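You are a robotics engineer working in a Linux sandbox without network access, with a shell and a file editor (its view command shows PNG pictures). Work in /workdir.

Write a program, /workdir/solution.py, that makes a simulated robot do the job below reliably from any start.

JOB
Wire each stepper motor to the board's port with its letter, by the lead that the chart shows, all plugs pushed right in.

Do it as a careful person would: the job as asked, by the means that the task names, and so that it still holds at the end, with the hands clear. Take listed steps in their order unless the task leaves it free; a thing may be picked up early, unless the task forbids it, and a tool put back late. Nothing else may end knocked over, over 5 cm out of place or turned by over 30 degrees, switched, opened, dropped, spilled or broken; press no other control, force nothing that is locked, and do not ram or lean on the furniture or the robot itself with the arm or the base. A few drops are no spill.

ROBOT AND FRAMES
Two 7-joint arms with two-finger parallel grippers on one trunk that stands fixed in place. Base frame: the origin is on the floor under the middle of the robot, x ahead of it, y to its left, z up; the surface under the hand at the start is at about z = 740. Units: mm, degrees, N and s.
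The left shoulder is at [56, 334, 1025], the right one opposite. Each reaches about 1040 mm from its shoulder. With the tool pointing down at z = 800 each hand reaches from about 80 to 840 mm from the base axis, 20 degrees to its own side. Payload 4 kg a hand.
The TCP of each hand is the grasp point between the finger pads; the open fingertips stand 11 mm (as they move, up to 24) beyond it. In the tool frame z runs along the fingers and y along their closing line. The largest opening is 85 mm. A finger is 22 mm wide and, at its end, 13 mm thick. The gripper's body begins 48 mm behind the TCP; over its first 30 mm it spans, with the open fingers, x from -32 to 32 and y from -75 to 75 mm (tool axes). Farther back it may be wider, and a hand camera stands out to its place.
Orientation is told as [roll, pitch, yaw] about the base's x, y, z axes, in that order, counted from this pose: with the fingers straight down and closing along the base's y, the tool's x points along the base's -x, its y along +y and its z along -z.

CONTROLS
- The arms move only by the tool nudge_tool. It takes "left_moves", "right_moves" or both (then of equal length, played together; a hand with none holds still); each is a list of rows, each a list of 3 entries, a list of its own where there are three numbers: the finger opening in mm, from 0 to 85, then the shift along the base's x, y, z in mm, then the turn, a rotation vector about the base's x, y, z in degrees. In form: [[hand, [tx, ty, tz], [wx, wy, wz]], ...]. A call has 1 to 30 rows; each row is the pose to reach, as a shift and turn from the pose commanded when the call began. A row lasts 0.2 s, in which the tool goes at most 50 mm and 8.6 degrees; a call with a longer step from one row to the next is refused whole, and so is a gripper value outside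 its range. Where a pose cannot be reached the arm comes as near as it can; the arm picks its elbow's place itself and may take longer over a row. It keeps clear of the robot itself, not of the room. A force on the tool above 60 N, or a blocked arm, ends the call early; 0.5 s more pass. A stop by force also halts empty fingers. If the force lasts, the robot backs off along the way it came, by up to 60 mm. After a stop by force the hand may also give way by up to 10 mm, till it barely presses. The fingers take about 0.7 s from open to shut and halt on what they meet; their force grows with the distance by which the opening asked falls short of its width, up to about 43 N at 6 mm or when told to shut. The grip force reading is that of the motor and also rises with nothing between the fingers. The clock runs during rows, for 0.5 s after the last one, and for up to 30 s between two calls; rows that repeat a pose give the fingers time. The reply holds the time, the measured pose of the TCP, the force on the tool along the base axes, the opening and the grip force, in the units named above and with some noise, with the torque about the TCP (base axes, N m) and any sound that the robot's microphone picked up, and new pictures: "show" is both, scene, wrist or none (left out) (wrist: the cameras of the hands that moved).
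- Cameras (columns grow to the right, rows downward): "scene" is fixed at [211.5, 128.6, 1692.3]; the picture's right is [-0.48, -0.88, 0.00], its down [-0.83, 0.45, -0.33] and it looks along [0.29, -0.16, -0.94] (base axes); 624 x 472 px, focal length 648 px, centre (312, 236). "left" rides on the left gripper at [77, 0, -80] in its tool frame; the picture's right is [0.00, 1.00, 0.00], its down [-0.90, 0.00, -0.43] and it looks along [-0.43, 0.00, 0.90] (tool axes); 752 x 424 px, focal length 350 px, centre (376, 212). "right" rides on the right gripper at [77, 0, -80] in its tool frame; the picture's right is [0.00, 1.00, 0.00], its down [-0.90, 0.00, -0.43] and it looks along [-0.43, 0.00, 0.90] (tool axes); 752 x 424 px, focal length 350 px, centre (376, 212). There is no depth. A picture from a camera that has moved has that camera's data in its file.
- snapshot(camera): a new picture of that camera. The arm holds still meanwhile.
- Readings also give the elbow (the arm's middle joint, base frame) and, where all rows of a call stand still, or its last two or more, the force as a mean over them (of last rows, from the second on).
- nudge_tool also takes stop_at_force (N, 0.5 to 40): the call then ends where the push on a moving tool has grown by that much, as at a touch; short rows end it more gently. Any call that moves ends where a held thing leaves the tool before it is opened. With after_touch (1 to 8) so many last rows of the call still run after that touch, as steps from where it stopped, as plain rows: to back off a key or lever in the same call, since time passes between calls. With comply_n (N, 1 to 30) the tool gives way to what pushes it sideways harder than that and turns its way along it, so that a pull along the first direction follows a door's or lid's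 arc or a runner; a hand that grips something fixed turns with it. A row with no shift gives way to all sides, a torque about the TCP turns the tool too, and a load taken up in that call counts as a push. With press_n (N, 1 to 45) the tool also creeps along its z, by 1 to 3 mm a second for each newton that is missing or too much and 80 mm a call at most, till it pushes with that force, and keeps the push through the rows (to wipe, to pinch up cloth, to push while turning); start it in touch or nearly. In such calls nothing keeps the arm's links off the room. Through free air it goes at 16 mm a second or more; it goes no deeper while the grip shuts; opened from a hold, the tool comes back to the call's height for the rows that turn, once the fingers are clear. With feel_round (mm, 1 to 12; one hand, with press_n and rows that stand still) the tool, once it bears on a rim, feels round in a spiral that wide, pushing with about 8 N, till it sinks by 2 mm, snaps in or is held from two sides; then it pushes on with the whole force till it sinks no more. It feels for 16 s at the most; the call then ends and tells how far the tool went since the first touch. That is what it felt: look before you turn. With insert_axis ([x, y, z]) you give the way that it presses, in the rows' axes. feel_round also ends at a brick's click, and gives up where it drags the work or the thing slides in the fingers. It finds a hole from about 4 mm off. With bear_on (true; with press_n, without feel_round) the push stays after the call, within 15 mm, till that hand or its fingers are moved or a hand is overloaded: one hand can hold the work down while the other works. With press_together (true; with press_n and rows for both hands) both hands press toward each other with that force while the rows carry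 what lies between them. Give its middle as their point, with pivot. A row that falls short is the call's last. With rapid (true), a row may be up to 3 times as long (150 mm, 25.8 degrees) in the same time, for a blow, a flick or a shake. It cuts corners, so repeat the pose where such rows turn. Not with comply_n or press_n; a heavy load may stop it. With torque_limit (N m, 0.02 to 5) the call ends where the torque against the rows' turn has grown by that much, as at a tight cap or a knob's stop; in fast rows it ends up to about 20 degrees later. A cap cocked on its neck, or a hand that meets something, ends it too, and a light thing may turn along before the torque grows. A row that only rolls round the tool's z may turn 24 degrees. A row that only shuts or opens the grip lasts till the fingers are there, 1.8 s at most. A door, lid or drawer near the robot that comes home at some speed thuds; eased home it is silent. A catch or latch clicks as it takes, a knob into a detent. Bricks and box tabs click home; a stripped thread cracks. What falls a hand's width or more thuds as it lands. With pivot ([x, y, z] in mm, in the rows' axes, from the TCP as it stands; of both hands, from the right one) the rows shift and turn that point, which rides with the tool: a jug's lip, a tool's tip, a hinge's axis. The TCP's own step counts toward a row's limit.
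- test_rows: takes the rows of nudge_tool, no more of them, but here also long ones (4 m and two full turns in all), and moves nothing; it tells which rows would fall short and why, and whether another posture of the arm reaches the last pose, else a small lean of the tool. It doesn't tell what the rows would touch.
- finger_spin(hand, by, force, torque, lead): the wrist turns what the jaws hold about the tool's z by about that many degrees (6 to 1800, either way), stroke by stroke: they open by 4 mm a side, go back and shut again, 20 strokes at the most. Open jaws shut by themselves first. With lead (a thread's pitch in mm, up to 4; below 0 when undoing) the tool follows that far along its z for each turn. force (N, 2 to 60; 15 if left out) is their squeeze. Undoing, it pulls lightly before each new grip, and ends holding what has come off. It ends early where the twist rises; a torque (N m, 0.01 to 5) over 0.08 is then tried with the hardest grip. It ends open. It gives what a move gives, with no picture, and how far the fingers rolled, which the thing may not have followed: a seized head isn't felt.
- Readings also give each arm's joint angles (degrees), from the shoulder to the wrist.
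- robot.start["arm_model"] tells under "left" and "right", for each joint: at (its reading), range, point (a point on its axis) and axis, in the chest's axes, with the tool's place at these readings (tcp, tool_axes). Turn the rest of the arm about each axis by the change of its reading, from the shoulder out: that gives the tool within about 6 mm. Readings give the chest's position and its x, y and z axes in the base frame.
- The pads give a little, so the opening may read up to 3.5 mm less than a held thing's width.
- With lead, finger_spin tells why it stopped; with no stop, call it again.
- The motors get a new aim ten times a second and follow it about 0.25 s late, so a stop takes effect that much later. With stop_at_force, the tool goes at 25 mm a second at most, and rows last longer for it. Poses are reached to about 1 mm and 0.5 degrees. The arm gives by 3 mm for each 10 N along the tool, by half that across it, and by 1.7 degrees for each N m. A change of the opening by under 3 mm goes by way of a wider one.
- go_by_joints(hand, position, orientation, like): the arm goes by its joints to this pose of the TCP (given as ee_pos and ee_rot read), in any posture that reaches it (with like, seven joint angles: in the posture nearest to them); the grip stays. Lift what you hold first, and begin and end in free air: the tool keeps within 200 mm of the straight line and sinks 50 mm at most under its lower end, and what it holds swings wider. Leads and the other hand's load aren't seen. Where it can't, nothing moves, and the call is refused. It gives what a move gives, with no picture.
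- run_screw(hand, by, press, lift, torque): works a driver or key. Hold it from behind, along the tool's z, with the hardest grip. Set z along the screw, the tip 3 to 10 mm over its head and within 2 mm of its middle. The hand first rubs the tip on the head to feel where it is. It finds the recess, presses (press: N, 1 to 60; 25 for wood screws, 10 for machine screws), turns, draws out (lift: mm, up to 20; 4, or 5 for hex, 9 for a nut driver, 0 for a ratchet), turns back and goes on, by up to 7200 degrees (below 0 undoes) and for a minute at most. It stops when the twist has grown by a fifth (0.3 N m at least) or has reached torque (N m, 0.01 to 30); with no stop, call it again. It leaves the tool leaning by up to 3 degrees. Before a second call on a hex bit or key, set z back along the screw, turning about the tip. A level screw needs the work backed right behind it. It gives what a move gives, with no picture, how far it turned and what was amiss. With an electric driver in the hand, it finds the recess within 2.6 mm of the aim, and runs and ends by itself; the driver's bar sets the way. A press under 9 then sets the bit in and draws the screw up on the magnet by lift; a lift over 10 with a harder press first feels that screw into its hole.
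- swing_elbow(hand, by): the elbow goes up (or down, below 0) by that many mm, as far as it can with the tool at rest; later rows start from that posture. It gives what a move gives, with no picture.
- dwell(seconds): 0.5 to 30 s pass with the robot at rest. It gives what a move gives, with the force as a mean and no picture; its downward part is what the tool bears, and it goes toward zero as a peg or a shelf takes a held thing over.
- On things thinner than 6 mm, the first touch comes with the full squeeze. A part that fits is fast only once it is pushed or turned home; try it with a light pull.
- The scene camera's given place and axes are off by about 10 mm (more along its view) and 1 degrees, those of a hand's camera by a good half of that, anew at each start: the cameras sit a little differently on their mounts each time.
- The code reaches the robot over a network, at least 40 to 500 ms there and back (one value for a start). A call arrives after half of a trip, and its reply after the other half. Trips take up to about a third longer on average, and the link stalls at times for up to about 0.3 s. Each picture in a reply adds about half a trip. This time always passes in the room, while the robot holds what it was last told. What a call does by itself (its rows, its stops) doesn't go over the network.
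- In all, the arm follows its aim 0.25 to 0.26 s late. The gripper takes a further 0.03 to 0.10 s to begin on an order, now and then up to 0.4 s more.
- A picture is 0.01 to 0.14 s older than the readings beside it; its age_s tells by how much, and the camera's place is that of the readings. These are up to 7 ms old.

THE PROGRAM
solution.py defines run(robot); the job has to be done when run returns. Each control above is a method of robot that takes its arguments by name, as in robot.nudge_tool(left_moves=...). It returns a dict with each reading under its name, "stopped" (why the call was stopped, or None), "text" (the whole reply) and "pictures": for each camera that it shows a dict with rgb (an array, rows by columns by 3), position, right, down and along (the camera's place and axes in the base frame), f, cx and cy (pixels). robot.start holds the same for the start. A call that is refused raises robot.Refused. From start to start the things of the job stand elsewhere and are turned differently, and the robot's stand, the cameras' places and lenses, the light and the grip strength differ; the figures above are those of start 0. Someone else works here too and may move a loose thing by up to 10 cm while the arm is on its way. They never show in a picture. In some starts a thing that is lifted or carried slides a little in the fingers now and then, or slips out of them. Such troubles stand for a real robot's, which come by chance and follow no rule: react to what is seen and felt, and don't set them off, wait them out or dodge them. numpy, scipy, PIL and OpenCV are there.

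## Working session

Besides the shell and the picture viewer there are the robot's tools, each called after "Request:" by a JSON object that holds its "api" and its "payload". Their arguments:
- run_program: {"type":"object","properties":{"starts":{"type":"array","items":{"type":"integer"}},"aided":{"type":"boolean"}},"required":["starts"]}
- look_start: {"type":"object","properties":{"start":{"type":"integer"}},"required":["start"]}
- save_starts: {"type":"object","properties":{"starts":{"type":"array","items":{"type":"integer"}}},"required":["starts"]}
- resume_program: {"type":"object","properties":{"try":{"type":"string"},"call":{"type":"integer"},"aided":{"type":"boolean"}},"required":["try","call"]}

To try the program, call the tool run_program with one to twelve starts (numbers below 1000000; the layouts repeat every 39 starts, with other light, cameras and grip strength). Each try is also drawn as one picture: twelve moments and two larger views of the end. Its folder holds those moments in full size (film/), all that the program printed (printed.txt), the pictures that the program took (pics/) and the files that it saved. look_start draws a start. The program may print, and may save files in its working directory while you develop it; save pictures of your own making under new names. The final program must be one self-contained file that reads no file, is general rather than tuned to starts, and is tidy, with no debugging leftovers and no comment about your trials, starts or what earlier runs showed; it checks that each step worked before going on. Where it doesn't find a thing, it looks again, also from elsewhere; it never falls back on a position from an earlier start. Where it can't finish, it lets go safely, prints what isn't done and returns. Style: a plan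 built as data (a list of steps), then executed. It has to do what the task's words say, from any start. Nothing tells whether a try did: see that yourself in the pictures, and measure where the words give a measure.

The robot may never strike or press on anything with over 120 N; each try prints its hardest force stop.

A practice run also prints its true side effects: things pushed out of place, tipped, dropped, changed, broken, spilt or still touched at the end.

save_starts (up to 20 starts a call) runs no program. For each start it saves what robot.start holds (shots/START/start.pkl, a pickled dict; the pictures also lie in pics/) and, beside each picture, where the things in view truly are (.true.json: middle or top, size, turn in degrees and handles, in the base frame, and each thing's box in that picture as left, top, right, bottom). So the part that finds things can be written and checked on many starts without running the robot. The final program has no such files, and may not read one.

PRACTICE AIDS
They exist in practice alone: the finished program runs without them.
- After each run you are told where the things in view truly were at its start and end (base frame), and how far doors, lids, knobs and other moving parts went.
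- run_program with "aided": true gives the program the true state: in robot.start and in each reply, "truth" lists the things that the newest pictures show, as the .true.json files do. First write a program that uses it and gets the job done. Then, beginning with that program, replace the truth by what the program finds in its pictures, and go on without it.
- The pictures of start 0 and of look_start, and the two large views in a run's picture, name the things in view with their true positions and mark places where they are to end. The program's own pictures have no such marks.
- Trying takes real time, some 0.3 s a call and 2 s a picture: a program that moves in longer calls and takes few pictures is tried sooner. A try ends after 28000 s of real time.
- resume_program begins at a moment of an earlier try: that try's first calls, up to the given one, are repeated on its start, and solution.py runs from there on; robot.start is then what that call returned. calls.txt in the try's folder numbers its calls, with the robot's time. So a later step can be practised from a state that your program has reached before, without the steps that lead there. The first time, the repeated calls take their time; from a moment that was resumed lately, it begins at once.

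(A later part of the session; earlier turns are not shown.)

```bash
cd /workdir; ls; wc -l src/*.py; cat build.sh
```

```text
__pycache__
ba0.py
base.py
build.sh
cache
cachescenes.py
colstat.py
cs.py
dev
e1.py
e10.py
e11.py
e12.py
e13.py
e14.py
e15.py
e16.py
e17.py
e18.py
e19.py
e2.py
e20.py
e3.py
e4.py
e5.py
e6.py
e7.py
e8.py
e9.py
ed.py
exp_common.py
fitdims.py
fitplug.py
g.py
geo.py
lib.py
mont.py
pairs.pkl
pairs.py
pics
rigs.pkl
runs
seq.sh
shots
show.sh
sl.sh
solution.py
src
src_014
src_017
src_020
src_025
start0
t1.py
t10.py
t11.py
t12.py
t13.py
t14.py
t15.py
t16.py
t17.py
t18.py
t19.py
t2.py
t20.py
t21.py
t22.py
t23.py
t24.py
t25.py
t26.py
t27.py
t28.py
t29.py
t3.py
t30.py
t4.py
t5.py
t6.py
t7.py
t8.py
t9.py
v
v.py
   80 src/a_head.py
  103 src/b_pic.py
  114 src/c_model.py
  127 src/d_fit.py
  177 src/e_leads.py
   87 src/f_read.py
  134 src/g_arm.py
  348 src/h_grasp.py
  354 src/i_steps.py
  252 src/j_plan.py
 1776 total
#!/bin/bash
# build.sh final | dev [extra files]
cd /workdir
if [ "$1" = final ]; then cat src/*.py | grep -v '#DBG$' > solution.py
else shift; cat src/*.py dev/debug.py "$@" > solution.py; fi
python3 -m py_compile solution.py && wc -l solution.py
```

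```bash
cd /workdir; cat src/a_head.py src/b_pic.py src/c_model.py
```

```text
"""Wires four stepper motors to the main board with the leads that the chart shows.

Frames: the base frame is the robot's.  The rig frame has its origin on the bench under the middle of the row of
sockets, x along that row to the right, y into the sockets and z up.  A plug's frame has its origin in the middle
of the coloured body, x toward the tip and z through a broad face.  Lengths are in mm, angles in degrees.
"""
import itertools
from collections import Counter
from dataclasses import dataclass, field, replace
from functools import cached_property, lru_cache, partial

import cv2
import numpy as np
from scipy.optimize import least_squares
from scipy.spatial.transform import Rotation

BENCH_Z = 740.0
UP = np.array([0.0, 0.0, 1.0])


# ---------------------------------------------------------------- geometry

def unit(v):
    return v / max(np.linalg.norm(v), 1e-9)


def wrap(angle):
    return (angle + 180.0) % 360.0 - 180.0


def turn(vector):
    """Rotation matrix of a rotation vector in degrees."""
    return cv2.Rodrigues(np.radians(np.asarray(vector, float)))[0]


def turn_of(matrix):
    return Rotation.from_matrix(matrix).as_rotvec(degrees=True)


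def heading(v):
    return float(np.degrees(np.arctan2(v[1], v[0])))


class Pose:
    """A rigid placement: point = R @ local + p."""

    def __init__(self, p=(0, 0, 0), R=None):
        self.p = np.array(p, float)
        self.R = np.eye(3) if R is None else np.array(R, float)

    def __matmul__(self, other):
        return Pose(self.p + self.R @ other.p, self.R @ other.R)

    def __call__(self, points):
        return np.asarray(points, float) @ self.R.T + self.p

    def inverse(self):
        return Pose(-self.R.T @ self.p, self.R.T)

    def local(self, points):
        return (np.asarray(points, float) - self.p) @ self.R

    def shifted(self, shift):
        return Pose(self.p + shift, self.R)

    def nudged(self, x):
        """Moved by x[:3] and turned by x[3:6] in its own axes."""
        return self @ Pose(x[:3], turn(x[3:6]))

    def toward(self, other, share):
        return Pose(self.p + share * (other.p - self.p), turn(share * turn_of(other.R @ self.R.T)) @ self.R)

    def gap(self, other):
        return float(np.linalg.norm(other.p - self.p)), float(np.linalg.norm(turn_of(other.R @ self.R.T)))


def flat_pose(x, y, z, yaw):
    return Pose((x, y, z), turn((0, 0, yaw)))


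# ---------------------------------------------------------------- pictures

@dataclass
class Sight:
    """What ties a camera's pictures to the rig frame: the rig's pose and the error of the camera's mounting."""
    rig: Pose = field(default_factory=lambda: Pose((0, 0, BENCH_Z)))
    mount: np.ndarray = field(default_factory=lambda: np.zeros(6))


class Picture:
    """One picture; its geometry works in the rig frame.  `opening` is that of the fingers in view."""

    def __init__(self, data, sight, opening=None, holding=False):
        self.sight, self.opening, self.holding = sight, opening, holding
        axes = np.stack([np.asarray(data[k], float) for k in ("right", "down", "along")], 1)
        self.stated = Pose(data["position"], Rotation.from_matrix(axes).as_matrix())
        self.f, self.centre = float(data["f"]), np.array([data["cx"], data["cy"]], float) - 0.5
        self.rgb = cv2.GaussianBlur(balanced(np.asarray(data["rgb"])), (0, 0), 0.7)
        self.size = np.array(self.rgb.shape[1::-1])

    @property
    def pose(self):
        return self.sight.rig.inverse() @ self.stated.nudged(self.sight.mount)

    def project(self, points, pose=None):
        q = (pose or self.pose).local(points)
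        return self.centre + self.f * q[..., :2] / np.maximum(q[..., 2:], 1.0)

    def rays(self, pixels, pose=None):
        q = (np.asarray(pixels, float) - self.centre) / self.f
        return np.concatenate([q, np.ones_like(q[..., :1])], -1) @ (pose or self.pose).R.T

    def on_level(self, pixels, z):
        rays, eye = self.rays(pixels), self.pose.p
        return eye + rays * ((z - eye[2]) / np.minimum(rays[..., 2:], -1e-3))

    def inside(self, pixels, margin=3):
        return np.all((pixels >= margin) & (pixels <= self.size - 1 - margin), -1)

    @cached_property
    def masks(self):
        hue, sat, val = cv2.split(cv2.cvtColor(self.rgb / 255.0, cv2.COLOR_RGB2HSV))
        masks = {
            "red": ((hue > 345) | (hue < 10)) & (sat > 0.45) & (val > 0.3),
            "yellow": (hue > 44) & (hue < 68) & (sat > 0.45) & (val > 0.22),
            "green": (hue > 100) & (hue < 143) & (sat > 0.35) & (val > 0.2),
            "blue": (hue > 205) & (hue < 235) & (sat > 0.42) & (val > 0.22),
            "orange": (hue > 12) & (hue < 28) & (sat > 0.68) & (val > 0.2),
            "wood": (hue > 26) & (hue < 43) & (sat > 0.3) & (sat < 0.7) & (val > 0.2),
            "circuit": (hue > 115) & (hue < 175) & (sat > 0.3) & (val > 0.1) & (val < 0.55),
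            "white": (sat < 0.25) & (val > 1.15 * cv2.blur(val, (41, 41))),
            "black": val < 0.3,
        }
        return {name: mask.astype(np.float32) for name, mask in masks.items()}

    @cached_property
    def open_view(self):
        """1 where the picture shows the room, 0 where the hand, or what it holds, may be in the way."""
        view = np.ones(self.rgb.shape[:2], np.float32)
        if self.opening is None:
            return view
        half, tip = self.opening / 2, finger_reach(self.opening)
        parts = [((-12, 12), (half - 1, half + 11), (tip - 40, tip + 2)),
                 ((-15, 15), (half - 3, half + 20), (tip - 62, tip - 30)),
                 ((-15, 15), (half + 10, half + 36), (tip - 62, tip - 42)),
                 ((-15, 15), (50, 72), (-60, -42))]
        if self.holding:
            parts.append(((-20, 28), (0, half), (tip - 14, tip + 4)))
        camera = CAMERA_IN_TOOL.nudged(self.sight.mount)
        for side, part in itertools.product((-1, 1), parts):
            corners = self.project(np.array(list(itertools.product(*part))) * (1, side, 1), camera)
            cv2.fillConvexPoly(view, cv2.convexHull(np.round(corners).astype(np.int32)), 0.0)
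        return view


def balanced(rgb):
    """The picture as floats, scaled so that its greyish parts have no cast and a set brightness."""
    pixels = rgb[: rgb.shape[0] * 2 // 3: 4, ::4].reshape(-1, 3).astype(np.float32)
    high = pixels.max(1)
    greyish = pixels[(high - pixels.min(1) < 0.25 * high) & (high > 55) & (high < 250)]
    grey = np.median(greyish, 0) if len(greyish) > 200 else np.full(3, 140.0)
    return (rgb * (140.0 / grey)).astype(np.float32)


def sample(image, pixels):
    """Bilinear samples of an image at an array of pixels; zero outside it."""
    flat = pixels.reshape(-1, 2)
    padded = np.zeros((len(flat) // 1024 * 1024 + 1024, 2), np.float32)
    padded[:len(flat)] = np.clip(flat, -9, 9999)
    out = cv2.remap(image, padded.reshape(-1, 1024, 2), None, cv2.INTER_LINEAR, borderMode=cv2.BORDER_CONSTANT)
    return out.reshape((-1,) + image.shape[2:])[:len(flat)].reshape(pixels.shape[:-1] + image.shape[2:])


def evidence(pictures, layers, points, unknown):
    """How much the pictures, one layer each, show at points in space; `unknown` where none sees them."""
    total, weight = 0.02 * unknown, 0.02
    for picture, layer in zip(pictures, layers):
        pixels = picture.project(points)
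        seen = sample(picture.open_view, pixels)
        total, weight = total + seen * sample(layer, pixels), weight + seen
    return total / weight


# ---------------------------------------------------------------- shapes of the hand, the rig and the plugs

COLOURS = ("red", "green", "blue", "yellow")
SHADES = {
    "white": (215, 215, 205), "slot": (35, 38, 45), "wood": (185, 145, 90), "orange": (190, 80, 25),
    "steel": (170, 172, 178), "black": (30, 30, 30), "circuit": (35, 85, 60), "bench": (135, 140, 142),
    "red": (195, 55, 50), "green": (65, 160, 75), "blue": (50, 100, 185), "yellow": (225, 200, 50),
}
SOCKET_X = (-195.0, -125.0, -54.0, -18.0, 18.0, 54.0, 125.0, 195.0)
MOTORS, PORTS = (0, 1, 6, 7), (2, 3, 4, 5)
SOCKET_Z = 40.0
BENCH_CORNER = np.array([-300.0, -257.0])   # its left and its front edge
SEATED_Y = -12.0                # a plug's middle when it is right in
ENTRY_Y = -20.5                 # and when its tip meets the socket's face
PLUG_HALF = np.array([12.0, 7.5, 6.5])
BOOT_END = -21.0
CABLE_RADIUS = 2.0
CABLE_LENGTH = 324.0
WRIST_BEHIND_TCP = 309.5
TOOL_DOWN = np.diag([-1.0, 1.0, -1.0])
CAMERA_IN_TOOL = Pose((77, 0, -80), Rotation.from_matrix([[0, -0.902, -0.431], [1, 0, 0], [0, -0.431, 0.902]]).as_matrix())


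class Model:
    """Boxes (low corner, high corner, material, the axes whose edges are fitted) in a thing's own frame."""

    def __init__(self, boxes, spacing=3.0):
        self.low = np.array([b[0] for b in boxes], float)
        self.high = np.array([b[1] for b in boxes], float)
        self.shade = np.array([SHADES[b[2]] for b in boxes], float)
        points, tangents, owners = [], [], []
        for (index, (low, high, _, fitted)), axis in itertools.product(enumerate(boxes), range(3)):
            length = high[axis] - low[axis]
            if "xyz"[axis] not in fitted or length < 3.0:
                continue
            inset = 0.15 if length < 60 else 0.04
            along = low[axis] + length * np.linspace(inset, 1 - inset, int(np.clip(length / spacing, 3, 30)))
            for point in itertools.product(*[along if k == axis else (low[k], high[k]) for k in range(3)]):
                points.append(point)
                tangents.append(np.eye(3)[axis])
                owners.append(index)
        self.points, self.tangents, self.owners = np.array(points), np.array(tangents), np.array(owners)

    def cast(self, eye, rays):
        """For each ray: how far it goes, the box that it meets (-1 for none) and the axis of the face."""
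        inverse = (1.0 / np.where(abs(rays) < 1e-9, 1e-9, rays))[:, None]
        a, b = (self.low - eye) * inverse, (self.high - eye) * inverse
        enter = np.minimum(a, b)
        near = enter.max(-1)
        near = np.where((near < np.maximum(a, b).min(-1)) & (near > 0), near, np.inf)
        box, row = near.argmin(1), np.arange(len(rays))
        return near[row, box], np.where(np.isfinite(near[row, box]), box, -1), enter[row, box].argmax(-1)

    def meets(self, points, margin):
        near = points[np.all((points > self.low.min(0) - margin) & (points < self.high.max(0) + margin), 1), None]
        return bool(np.any(np.all((near > self.low - margin) & (near < self.high + margin), -1)))


def block(x, half_x, y0, y1, z0, z1, material, fitted=""):
    return (x - half_x, y0, z0), (x + half_x, y1, z1), material, fitted


def rig_boxes():
    boxes = [block(0, 239.5, -1.2, 98.3, -5, 12.3, "wood", "xyz"),
             block(0, 79.9, 3.2, 88.1, 29.5, 31.1, "circuit", "xyz"),
             block(0, 75, 0, 3, 12, 33.3, "black")]
    for index, x in enumerate(SOCKET_X):
        boxes.append(block(x, 6.4, -0.02, 0, SOCKET_Z - 3.13, SOCKET_Z + 3.13, "slot", "xyz"))
        if index in MOTORS:
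            boxes += [block(x, 10.54, 0, 14.6, 30.9, 48.3, "white", "xyz"),
                      block(x, 24.5, 10.2, 57.3, 12, 30.2, "orange", "xyz"),
                      block(x, 21, 12, 54, 30, 39, "steel"), block(x, 21, 12, 54, 39, 65, "black"),
                      block(x, 21, 12, 54, 65, 74, "steel"), block(x, 8, 25, 41, 74, 96, "steel"),
                      block(x, 10, 11.9, 12, 48, 67, "white")]
        else:
            boxes += [block(x, 10.54, 0, 15.3, 31.4, 48.9, "white", "xyz"),
                      block(x, 10.2, -0.02, 0, 11, 32.8, "white", "xyz"),
                      block(x, 8, 26, 44, 31, 46, "black")]
    return boxes


def plug_model(colour, body_edges):
    return Model([((-11.7, -7.2, -6.2), (11.7, 7.2, 6.2), colour, body_edges),
                  ((11.7, -5.5, -2.2), (19.9, 5.5, 2.2), "white", "xyz"),
                  ((BOOT_END, -3.4, -3.4), (-11.7, 3.4, 3.4), "black", ""),
                  ((-45, -3, -3), (BOOT_END, 3, 3), colour, "")], 1.5)


RIG = Model(rig_boxes() + [block(0, 900, -400, 400, -20, 0, "bench")])
PLUGS = {colour: plug_model(colour, "xyz") for colour in COLOURS}
HELD_PLUGS = {colour: plug_model(colour, "y") for colour in COLOURS}    # the pads hide the other edges


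def finger_reach(opening):
    """How far the fingertips stand beyond the TCP."""
    return float(np.interp(opening, (15, 20, 30, 40, 50, 70, 85), (24.3, 24.1, 23.6, 22.6, 21.1, 16.4, 11.0)))


@lru_cache
def hand_points(opening):
    """Points on the outside of the hand, its camera and the wrist, in the tool frame."""
    tip, half = finger_reach(opening), opening / 2
    outline = np.array([(-200, 48, 48), (-140, 48, 48), (-85, 70, 40), (-48, max(68, half + 33), 32),
                        (tip - 46, half + 36, 20), (tip - 29, half + 13, 12), (tip - 8, half + 13, 11), (tip, half + 9, 11)])
    points = []
    for z in np.r_[np.arange(tip, -90, -4.0), np.arange(-95, -200, -15.0)]:
        wide, deep = (np.interp(z, outline[:, 0], outline[:, k]) for k in (1, 2))
        for side, share in itertools.product((-1, 1), np.linspace(-1, 1, 5)):
            points += [(share * min(deep, 14), side * wide, z), (side * deep, share * min(wide, 42), z)]
    points += itertools.product((60, 80, 100), (-20, 0, 20), (-68, -90, -115))
    points += itertools.product((60, 100, 135), (-45, 0, 45), (-150, -200))
    return np.array(points)
```

```bash
cd /workdir; cat src/d_fit.py src/e_leads.py src/f_read.py
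```

```text
# ---------------------------------------------------------------- fitting shapes to the edges in pictures

def expected_edges(picture, model, pose, margin):
    """The model's edge points that the picture should show: points, pixels, normals and the step in colour."""
    view = pose.inverse() @ picture.pose
    pixels = picture.project(model.points, view)
    keep = picture.inside(pixels, margin) & (view.local(model.points)[:, 2] > 30)
    keep[keep] = model.cast(view.p, model.points[keep] - view.p)[0] > 0.997
    points, pixels, owners = model.points[keep], pixels[keep], model.owners[keep]
    along = picture.project(points + model.tangents[keep], view) - pixels
    normals = along[:, ::-1] * (1, -1) / np.maximum(np.linalg.norm(along, axis=1, keepdims=True), 1e-6)
    shades, faces = [], []
    for offset in (-0.8, 0.8, -2.0, 2.0):
        _, box, axis = model.cast(view.p, picture.rays(pixels + offset * normals, view))
        light = np.where(abs(pose.R[2, axis]) > 0.7, 1.0, 0.55)
        shades.append(np.where(box[:, None] >= 0, model.shade[box] * light[:, None], 0.8 * np.array(SHADES["bench"])))
        faces.append(np.where(box >= 0, box * 3 + axis, -1))
    steps = shades[1] - shades[0]
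    keep = (faces[0] == faces[2]) & (faces[1] == faces[3]) & ((faces[0] // 3 == owners) | (faces[1] // 3 == owners))
    keep &= np.linalg.norm(steps, axis=1) > 55
    return points[keep], pixels[keep], normals[keep], steps[keep]


def step_strength(change, steps):
    """How well changes of colour (point, place, channel) agree with each point's expected step."""
    agree = np.einsum("nkc,nc->nk", change, steps / np.linalg.norm(steps, axis=1, keepdims=True))
    return agree - 0.5 * np.sqrt(np.maximum(np.square(change).sum(-1) - agree ** 2, 0))


def match_edges(picture, model, pose, reach, search=0, in_hand=False):
    """Finds the model's edges within `reach` pixels, after the best common shift of up to `search` pixels.

    Returns the model's points, the edges' normals, the pixels found, and how many were looked for.
    """
    points, pixels, normals, steps = expected_edges(picture, model, pose, reach + 4)
    if not in_hand:
        free = np.min([sample(picture.open_view, pixels + k * normals) for k in (-reach, 0, reach)], 0) > 0.5
        points, pixels, normals, steps = points[free], pixels[free], normals[free], steps[free]
    if len(points) == 0:
        return points, normals, pixels, 0
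    if search:
        shifts = np.array(list(itertools.product(np.arange(-search, search + 0.1, 1.5), repeat=2)))
        some = slice(None, None, len(points) // 400 + 1)
        at, across = pixels[some, None] + shifts, 1.5 * normals[some, None]
        change = sample(picture.rgb, at + across) - sample(picture.rgb, at - across)
        pixels = pixels + shifts[np.clip(step_strength(change, steps[some]), -10, 50).sum(0).argmax()]
    offsets = np.arange(-reach - 1.0, reach + 1.01, 0.5)
    line = pixels[:, None] + offsets[:, None] * normals[:, None]
    profile = sum(sample(picture.rgb, line + s * normals[:, None, ::-1] * (1, -1)) for s in (-1, 0, 1)) / 3
    slope = step_strength(profile[:, 2:] - profile[:, :-2], steps)
    peaks = (slope[:, 1:-1] >= slope[:, :-2]) & (slope[:, 1:-1] > slope[:, 2:])
    nearness = np.exp(-0.5 * (offsets[2:-2] / (1.2 * reach)) ** 2)
    best, row = (slope[:, 1:-1] * peaks * nearness).argmax(1), np.arange(len(points))
    a, b, c = slope[row, best], slope[row, best + 1], slope[row, best + 2]
    shift = offsets[best + 2] + 0.25 * (a - c) / np.minimum(a - 2 * b + c, -1e-6)
    good = peaks[row, best] & (b > np.maximum(0.05 * np.linalg.norm(steps, axis=1), 4.0))
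    return points[good], normals[good], (pixels + shift[:, None] * normals)[good], len(points)


def edge_errors(picture, pose, match):
    points, normals, found, _ = match
    return ((picture.project(pose(points)) - found) * normals).sum(1)


def agreement(picture, pose, match):
    """The share of the edges looked for that lie where the pose puts them."""
    return float(np.sum(abs(edge_errors(picture, pose, match)) < 1.0)) / max(match[3], 12)


def solve(errors, start, prior):
    """Robust least squares on pixel errors, with a Gaussian prior given as its scaled residuals."""
    def residuals(x):
        e = errors(x)
        return np.r_[0.7 * np.sign(e) * np.sqrt(np.log1p((e / 0.7) ** 2)), prior(x)]
    return least_squares(residuals, start, diff_step=None, max_nfev=15).x


def fit_pose(pictures, model, pose, spread, search=0, in_hand=False):
    """Refines a thing's pose, trusted to `spread` along and about its own axes; also each picture's agreement."""
    x, spread = np.zeros(6), np.asarray(spread, float)
    for reach in (3, 2, 2):
        matches = [match_edges(p, model, pose.nudged(x), reach, search, in_hand) for p in pictures]
        x = solve(lambda x: np.concatenate([edge_errors(p, pose.nudged(x), m) for p, m in zip(pictures, matches)]),
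                  x, lambda x: x / spread)
        search = 0
    return pose.nudged(x), [agreement(p, pose.nudged(x), m) for p, m in zip(pictures, matches)]


def spot_rig(pictures, centre, extent, cell, yaws):
    """Rough pose of the rig in the pictures' frame, from its plan view of wood, orange and circuit board."""
    xs, ys = (np.arange(c - extent, c + extent, cell) for c in centre)
    grid = np.stack(np.meshgrid(xs, ys, [22.0], indexing="ij"), -1)[:, :, 0]
    seen = sum(sample(np.dstack([p.masks[k] for k in ("wood", "orange", "circuit")]), p.project(grid)) for p in pictures)
    seen = np.sqrt(cv2.GaussianBlur(seen, (0, 0), 1.0))
    half = int(290 / cell)
    span = np.arange(-half, half + 1) * cell
    around = np.stack(np.meshgrid(span, span, [0.0], indexing="ij"), -1)[:, :, 0]
    best = (-1.0, None)
    for yaw in yaws:
        x, y, _ = np.moveaxis(flat_pose(0, 0, 0, yaw).local(around), -1, 0)
        plank = (abs(x) < 240) & (y > -4) & (y < 98)
        circuit = (abs(x) < 81) & (y > 10) & (y < 92)
        mounts = (abs(abs(abs(x) - 160) - 35) < 26) & (y > 5) & (y < 58)
        plan = np.dstack([plank & ~circuit & ~mounts, mounts, circuit]).astype(np.float32)
        margin = (abs(x) < 270) & (y > -35) & (y < 130)
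        plan -= margin[..., None] * plan.sum((0, 1)) / margin.sum()
        match = cv2.matchTemplate(seen, plan, cv2.TM_CCORR) / np.square(plan).sum()
        i, j = np.unravel_index(match.argmax(), match.shape)
        if match[i, j] > best[0]:
            best = (float(match[i, j]), flat_pose(xs[i + half], ys[j + half], 0, yaw))
    return best


def calibrate(sight, pictures):
    """Fits the rig's pose and the camera's mounting to the pictures, of which the last is new; their agreements."""
    for reach, search in ((5, 21), (5, 0), (3, 0), (2, 0)):
        rig = sight.rig
        matches = [match_edges(p, RIG, Pose(), reach, search if p is pictures[-1] else 0) for p in pictures]

        def errors(x):
            sight.rig, sight.mount = rig @ flat_pose(x[0], x[1], 0, x[2]), x[3:]
            return np.concatenate([edge_errors(p, Pose(), m) for p, m in zip(pictures, matches)]) / (reach / 2)

        errors(solve(errors, np.r_[0, 0, 0, sight.mount], lambda x: x[3:] / (5, 5, 7, 0.6, 0.6, 0.6)))
    return [agreement(p, Pose(), m) for p, m in zip(pictures, matches)]


# ---------------------------------------------------------------- finding the leads

TRACE_STEP = 8.0


@dataclass
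class Plug:
    colour: str
    pose: Pose
    score: float                # 0 where it is only supposed from its cable's end
    cable: np.ndarray = None    # points along its half of the lead, from the boot on

    @property
    def yaw(self):
        """Its heading, counted so that turning it to 90 never takes the wrist past its stop."""
        return wrap(heading(self.pose.R[:, 0]) - 90) + 90

    @property
    def roll(self):
        """0 where it lies flat, 90 where it lies on its side."""
        return float(np.degrees(np.arctan2(abs(self.pose.R[2, 1]), abs(self.pose.R[2, 2]))))

    @property
    def socket(self):
        """The socket that it is in, right in or not."""
        x, y, z = self.pose.p
        index = int(np.argmin(abs(np.array(SOCKET_X) - x)))
        is_in = abs(x - SOCKET_X[index]) < 5 and abs(z - SOCKET_Z) < 6 and -24 < y < -6 and abs(self.yaw - 90) < 20
        return index if is_in and self.score else None

    @property
    def is_home(self):
        return self.socket is not None and self.pose.p[1] > SEATED_Y - 1.5

    def body_points(self):
        return self.pose(list(itertools.product(np.linspace(-10, 18, 8), (-5.5, 0, 5.5), (-4.5, 4.5))))


def overhang(points):
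    """How far points lie beyond the bench's edge; below zero on the bench."""
    return (BENCH_CORNER - points[..., :2]).max(-1)


def plug_seeds(picture, colour):
    """Pixels where a patch of the colour, over the work area, is too wide to be a cable."""
    mask = cv2.morphologyEx(picture.masks[colour].astype(np.uint8), cv2.MORPH_CLOSE, np.ones((3, 3), np.uint8))
    width = cv2.GaussianBlur(cv2.distanceTransform(mask, cv2.DIST_L2, 5), (0, 0), 1.5)
    rows, columns = np.nonzero((width >= cv2.dilate(width, np.ones((9, 9), np.uint8))) & (width > 1.5))
    pixels = np.stack([columns, rows], 1).astype(float)
    places = picture.on_level(pixels, 10.0)
    half_width = width[rows, columns] * picture.pose.local(places)[:, 2] / picture.f
    keep = (half_width > 3.2) & (half_width < 20) & (overhang(places) < 25) & (places[:, 0] < 460) & (places[:, 1] < 110)
    return pixels[keep][np.argsort(-half_width[keep])][:8]


def plug_likeness(pictures, colour, places, yaws):
    """How much the pictures look like a level plug at each place (rows) with each yaw (columns)."""
    parts = ((colour, 1.0, list(itertools.product((-9, -4.5, 0, 4.5, 9), (-4.5, 0, 4.5), (6,))) + [(-7, 0, -3), (7, 0, -3)]),
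             (colour, -0.6, list(itertools.product((-8, 0, 8), (-13, 13), (0,))) + [(18, -4, 0), (18, 4, 0)]),
             ("white", 0.4, list(itertools.product((15.5, 18), (-1.5, 1.5), (2,)))),
             ("black", 0.4, [(-15.5, 0, 1.5), (-18, 0, 1.5)]))
    turns = np.array([turn((0, 0, yaw)) for yaw in yaws])
    score = 0.0
    for name, weight, points in parts:
        spots = places[:, None, None] + np.einsum("aij,nj->ani", turns, np.array(points, float))
        score = score + weight * evidence(pictures, [p.masks[name] for p in pictures], spots, 0.3).mean(-1)
    return score


def search_plug(pictures, colour, centres, radius):
    """The likeliest level pose of a plug near any of some places, and its likeness."""
    for step, yaws in ((radius / 2, np.arange(0, 360, 15.0)), (1.0, np.arange(-12, 12.1, 4.0))):
        if step == 1.0:
            yaws, offsets = yaws + yaw, itertools.product(np.arange(-3, 3.1), np.arange(-3, 3.1), (-4, -2, 0, 2, 4))
        else:
            offsets = itertools.product(step * np.arange(-2, 3), step * np.arange(-2, 3), (0,))
        places = (centres[:, None] + np.array(list(offsets))).reshape(-1, 3)
        places = np.unique(np.maximum(places, (-np.inf, -np.inf, PLUG_HALF[2])), axis=0)
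        score = plug_likeness(pictures, colour, places, yaws) - 0.002 * places[:, 2:]
        i, j = np.unravel_index(score.argmax(), score.shape)
        centres, yaw = places[i:i + 1], yaws[j]
    return flat_pose(*centres[0], yaw), float(score[i, j])


def fit_in_socket(pictures, colour, socket, y):
    """The fit of a plug that is about that far into a socket, and may be skewed about its tip."""
    tip = flat_pose(SOCKET_X[socket], y + 20, SOCKET_Z, 90)
    skewed = [tip.nudged((0, 0, 0, 0, 0, skew)).nudged((-20, 0, 0, 0, 0, 0)) for skew in np.arange(-15, 15.1, 1.5)]
    rear = list(itertools.product(np.linspace(-11.3, 0, 4), (-6.8, 6.8), (-5.8, 5.8)))
    layers = [cv2.GaussianBlur(p.masks[colour], (0, 0), 1.0) for p in pictures]
    shown = evidence(pictures, layers, np.array([pose(rear) for pose in skewed]), 0.5).mean(1)
    return fit_pose(pictures, PLUGS[colour], skewed[shown.argmax()], (2, 0.3, 0.1, 1, 1, 2))


def fit_plug(pictures, colour, level):
    """A plug's pose from a rough level one: in a socket, flat or on its side."""
    socket = Plug(colour, level, 1.0).socket
    if socket is not None:
        depths = [y for y in np.arange(SEATED_Y + 0.5, -22, -3.0) if abs(y - level.p[1]) < 7]
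        return max((fit_in_socket(pictures, colour, socket, y) for y in depths), key=lambda fit: np.mean(fit[1]))[0]
    fits = [fit_pose(pictures, PLUGS[colour], level.nudged((0, 0, 0, roll, 0, 0)), (3, 3, 3, 5, 5, 5)) for roll in (0, 90)]
    return fits[int(np.mean(fits[1][1]) > np.mean(fits[0][1]) + 0.03)][0]


def find_plugs(pictures, colour):
    """Both plugs of one colour, or none."""
    found = []
    for picture in pictures:
        for pixel in plug_seeds(picture, colour):
            if any(s > 1.2 and np.linalg.norm(picture.project(p.p) - pixel) < 12 for p, s in found):
                continue
            centres = np.array([picture.on_level(pixel, z) for z in (6.5, 13, 20, 27, 34, SOCKET_Z, 47, 56)])
            found.append(search_plug(pictures, colour, centres, 5.0))
    plugs = []
    for level, score in sorted(found, key=lambda f: -f[1]):
        apart = all(np.linalg.norm(level.p - p.pose.p) > 16 for p in plugs)
        on_plain_bench = overhang(level.p) < -15 and (level.p[1] < 0 or abs(level.p[0]) > 245)
        if score > (0.85 if on_plain_bench else 1.4) and apart and len(plugs) < 2:
            plugs.append(Plug(colour, fit_plug(pictures, colour, level), score))
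    for plug in plugs:
        plug.cable = trace_cable(pictures, plug, CABLE_LENGTH / len(plugs))
    if len(plugs) == 1:
        line, middle = plugs[0].cable, len(plugs[0].cable) // 2
        end = flat_pose(*line[-1, :2], PLUG_HALF[2], heading(line[-1] - line[-3])).nudged((-BOOT_END, 0, 0, 0, 0, 0))
        plugs[0].cable = line[:middle + 1]
        plugs.append(Plug(colour, end, 0.0, line[:middle - 1:-1]))
    return plugs


def trace_cable(pictures, plug, length):
    """Follows a cable in space from a plug's boot, by a beam search over smooth curves, as far as it shows."""
    layers = [cv2.GaussianBlur(p.masks[plug.colour], (0, 0), 1.6) for p in pictures]
    paths, scores = plug.pose([(BOOT_END, 0, 0)])[None], np.zeros(1)
    back = -plug.pose.R[:, 0]
    angles = np.array([[np.arctan2(back[1], back[0]), np.arcsin(back[2])]])
    bends = np.radians(list(itertools.product((-22, -14, -8, -3, 0, 3, 8, 14, 22), (-8, 0, 8))))
    for _ in range(int(np.ceil(length / TRACE_STEP))):
        parent = np.repeat(np.arange(len(paths)), len(bends))
        bend = np.tile(bends, (len(paths), 1))
        yaw, pitch = (angles[parent] + bend).T
        last = paths[parent, -1]
        pitch = np.maximum(pitch, np.arcsin(np.clip((CABLE_RADIUS - last[:, 2]) / TRACE_STEP, -1, 1)))
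        ahead = last + TRACE_STEP * np.stack([np.cos(yaw) * np.cos(pitch), np.sin(yaw) * np.cos(pitch), np.sin(pitch)], 1)
        seen = evidence(pictures, layers, np.stack([ahead, (ahead + last) / 2]), 0.3).mean(0)
        score = scores[parent] + seen - 1.2 * bend[:, 0] ** 2 - 2.5 * bend[:, 1] ** 2 - 0.003 * ahead[:, 2]
        order = np.argsort(-score)
        cells = np.round(np.c_[ahead / (1.5, 1.5, 2.5), yaw / 0.12][order]).astype(int)
        order = order[np.sort(np.unique(cells, axis=0, return_index=True)[1])[:150]]
        paths = np.concatenate([paths[parent[order]], ahead[order, None]], 1)
        scores, angles = score[order], np.stack([yaw, pitch], 1)[order]
    borne_out = np.cumsum(evidence(pictures, layers, paths[0], 0.3) - 0.2)
    return paths[0, :max(9, borne_out.argmax() + 2)]


def densely(points, count=4):
    at = np.arange((len(points) - 1) * count + 1) / count
    return np.stack([np.interp(at, np.arange(len(points)), points[:, k]) for k in range(3)], 1)


def lead_points(plugs):
    """Points, each good for a cable's radius, that fill the given plugs and their cables."""
    return np.concatenate([np.zeros((0, 3))] + [part for p in plugs for part in (densely(p.cable), p.body_points())])


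def lies_under(pictures, lower, upper):
    """Whether the lead with the plugs `lower` passes under the one with the plugs `upper` more than over it."""
    votes = 0.0
    for a, b in itertools.product(lower, upper):
        mine, other = (densely(np.r_[p.pose([(15, 0, 0), (0, 0, 0)]), p.cable], 6) for p in (a, b))
        gaps = np.linalg.norm(mine[:, None, :2] - other[None, :, :2], axis=2)
        spots = mine[gaps.min(1) < 1.5]
        if len(spots):
            shown = [evidence(pictures, [p.masks[q.colour] for p in pictures], spots, 0.0).mean() for q in (a, b)]
            votes += shown[1] - shown[0]
    return votes > 0.15


# ---------------------------------------------------------------- reading the labels and the chart

LETTERS = "XYZE"
STROKES = {
    "X": (((-1, -1), (1, 1)), ((-1, 1), (1, -1))),
    "Y": (((-1, 1), (0, -0.15), (1, 1)), ((0, -0.15), (0, -1))),
    "Z": (((-0.9, 1), (0.9, 1), (-0.9, -1), (0.9, -1)),),
    "E": (((0.85, 1), (-0.8, 1), (-0.8, -1), (0.85, -1)), ((-0.8, 0), (0.75, 0))),
}
LEGEND_Z = 76.0
CHART_SLOPE = 58.0


@lru_cache
def letter_template(letter):
    """The letter, dark on light and 24 pixels high."""
    image = np.full((31, 29), 255, np.uint8)
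    for stroke in STROKES[letter]:
        cv2.polylines(image, [np.round(np.array(stroke) * (8.5, -10.5) + (14, 15)).astype(np.int32)], False, 0, 3)
    return cv2.GaussianBlur(image.astype(np.float32), (0, 0), 1.8)


def letter_scores(pictures, centre, right, up, height):
    """How like each letter the print at a place is, as a mean that favours the pictures that show it large."""
    total, weight = np.zeros(len(LETTERS)), 1e-3
    across, down = np.meshgrid(np.arange(-18, 19) * height / 24, np.arange(-19, 20) * height / 24)
    points = np.asarray(centre, float) + across[..., None] * right - down[..., None] * up
    for picture in pictures:
        pixels = picture.project(points)
        facing = (picture.pose.p - centre) @ np.cross(right, up) > 0
        if facing and sample(picture.open_view, pixels).min() > 0.5:
            patch = sample(picture.rgb, pixels).mean(-1)
            size = cv2.contourArea(pixels[[0, 0, -1, -1], [0, -1, -1, 0]].astype(np.float32))
            total += size * np.array([cv2.matchTemplate(patch, letter_template(c), cv2.TM_CCOEFF_NORMED).max() for c in LETTERS])
            weight += size
    return total / weight


def assign_letters(places, scores):
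    """Which place bears which letter, given each place's scores; None unless the reading is plain."""
    scores = np.array(scores)
    orders = sorted(itertools.permutations(range(len(LETTERS))), key=lambda o: -scores[range(len(o)), o].sum())
    best, second = (scores[range(len(order)), order] for order in orders[:2])
    trace("   letters", orders[0], best.round(2), round(best.sum() - second.sum(), 2))  #DBG
    if best.min() < 0.4 or best.sum() - second.sum() < 0.1:
        return None
    return {LETTERS[k]: place for k, place in zip(orders[0], places)}


def read_motors(pictures):
    """The socket of each letter's motor, from the labels on the motors' fronts."""
    right = np.array([1.0, 0, 0])
    return assign_letters(MOTORS, [letter_scores(pictures, (SOCKET_X[k], 11.9, 58), right, UP, 11.5) for k in MOTORS])


def read_ports(pictures):
    """The socket of each letter's port, from the labels on top of the ports."""
    right, up = np.eye(3)[:2]
    return assign_letters(PORTS, [letter_scores(pictures, (SOCKET_X[k], 8.2, 48.9), right, up, 9.2) for k in PORTS])


def find_swatch(picture, colour):
    """The legend's square of a colour: the lowest such square on the chart behind the rig."""
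    _, _, stats, centres = cv2.connectedComponentsWithStats(picture.masks[colour].astype(np.uint8))
    squares = []
    for (_, _, wide, high, area), pixel in zip(stats[1:], centres[1:]):
        place = picture.on_level(pixel, LEGEND_Z)
        side = np.sqrt(area) * picture.pose.local(place)[2] / picture.f
        if 110 < place[1] < 330 and 12 < side < 22 and area > 0.6 * max(wide, high) ** 2:
            squares.append(place)
    return min(squares, key=lambda place: place[1], default=None)


def read_chart(pictures):
    """The colour of each letter's lead, from the letter that follows each swatch in the chart's legend."""
    readings = {colour: [np.zeros(len(LETTERS))] for colour in COLOURS}
    for picture in pictures:
        swatches = {c: place for c in COLOURS if (place := find_swatch(picture, c)) is not None}
        if len(swatches) < 2:
            continue
        right = unit(max(swatches.values(), key=lambda s: s[0]) - min(swatches.values(), key=lambda s: s[0]))
        up = turn(CHART_SLOPE * right) @ np.cross(UP, right)
        for colour, place in swatches.items():
            readings[colour].append(letter_scores([picture], place + 17 * right, right, up, 10.4))
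    return assign_letters(COLOURS, [max(readings[colour], key=max) for colour in COLOURS])
```

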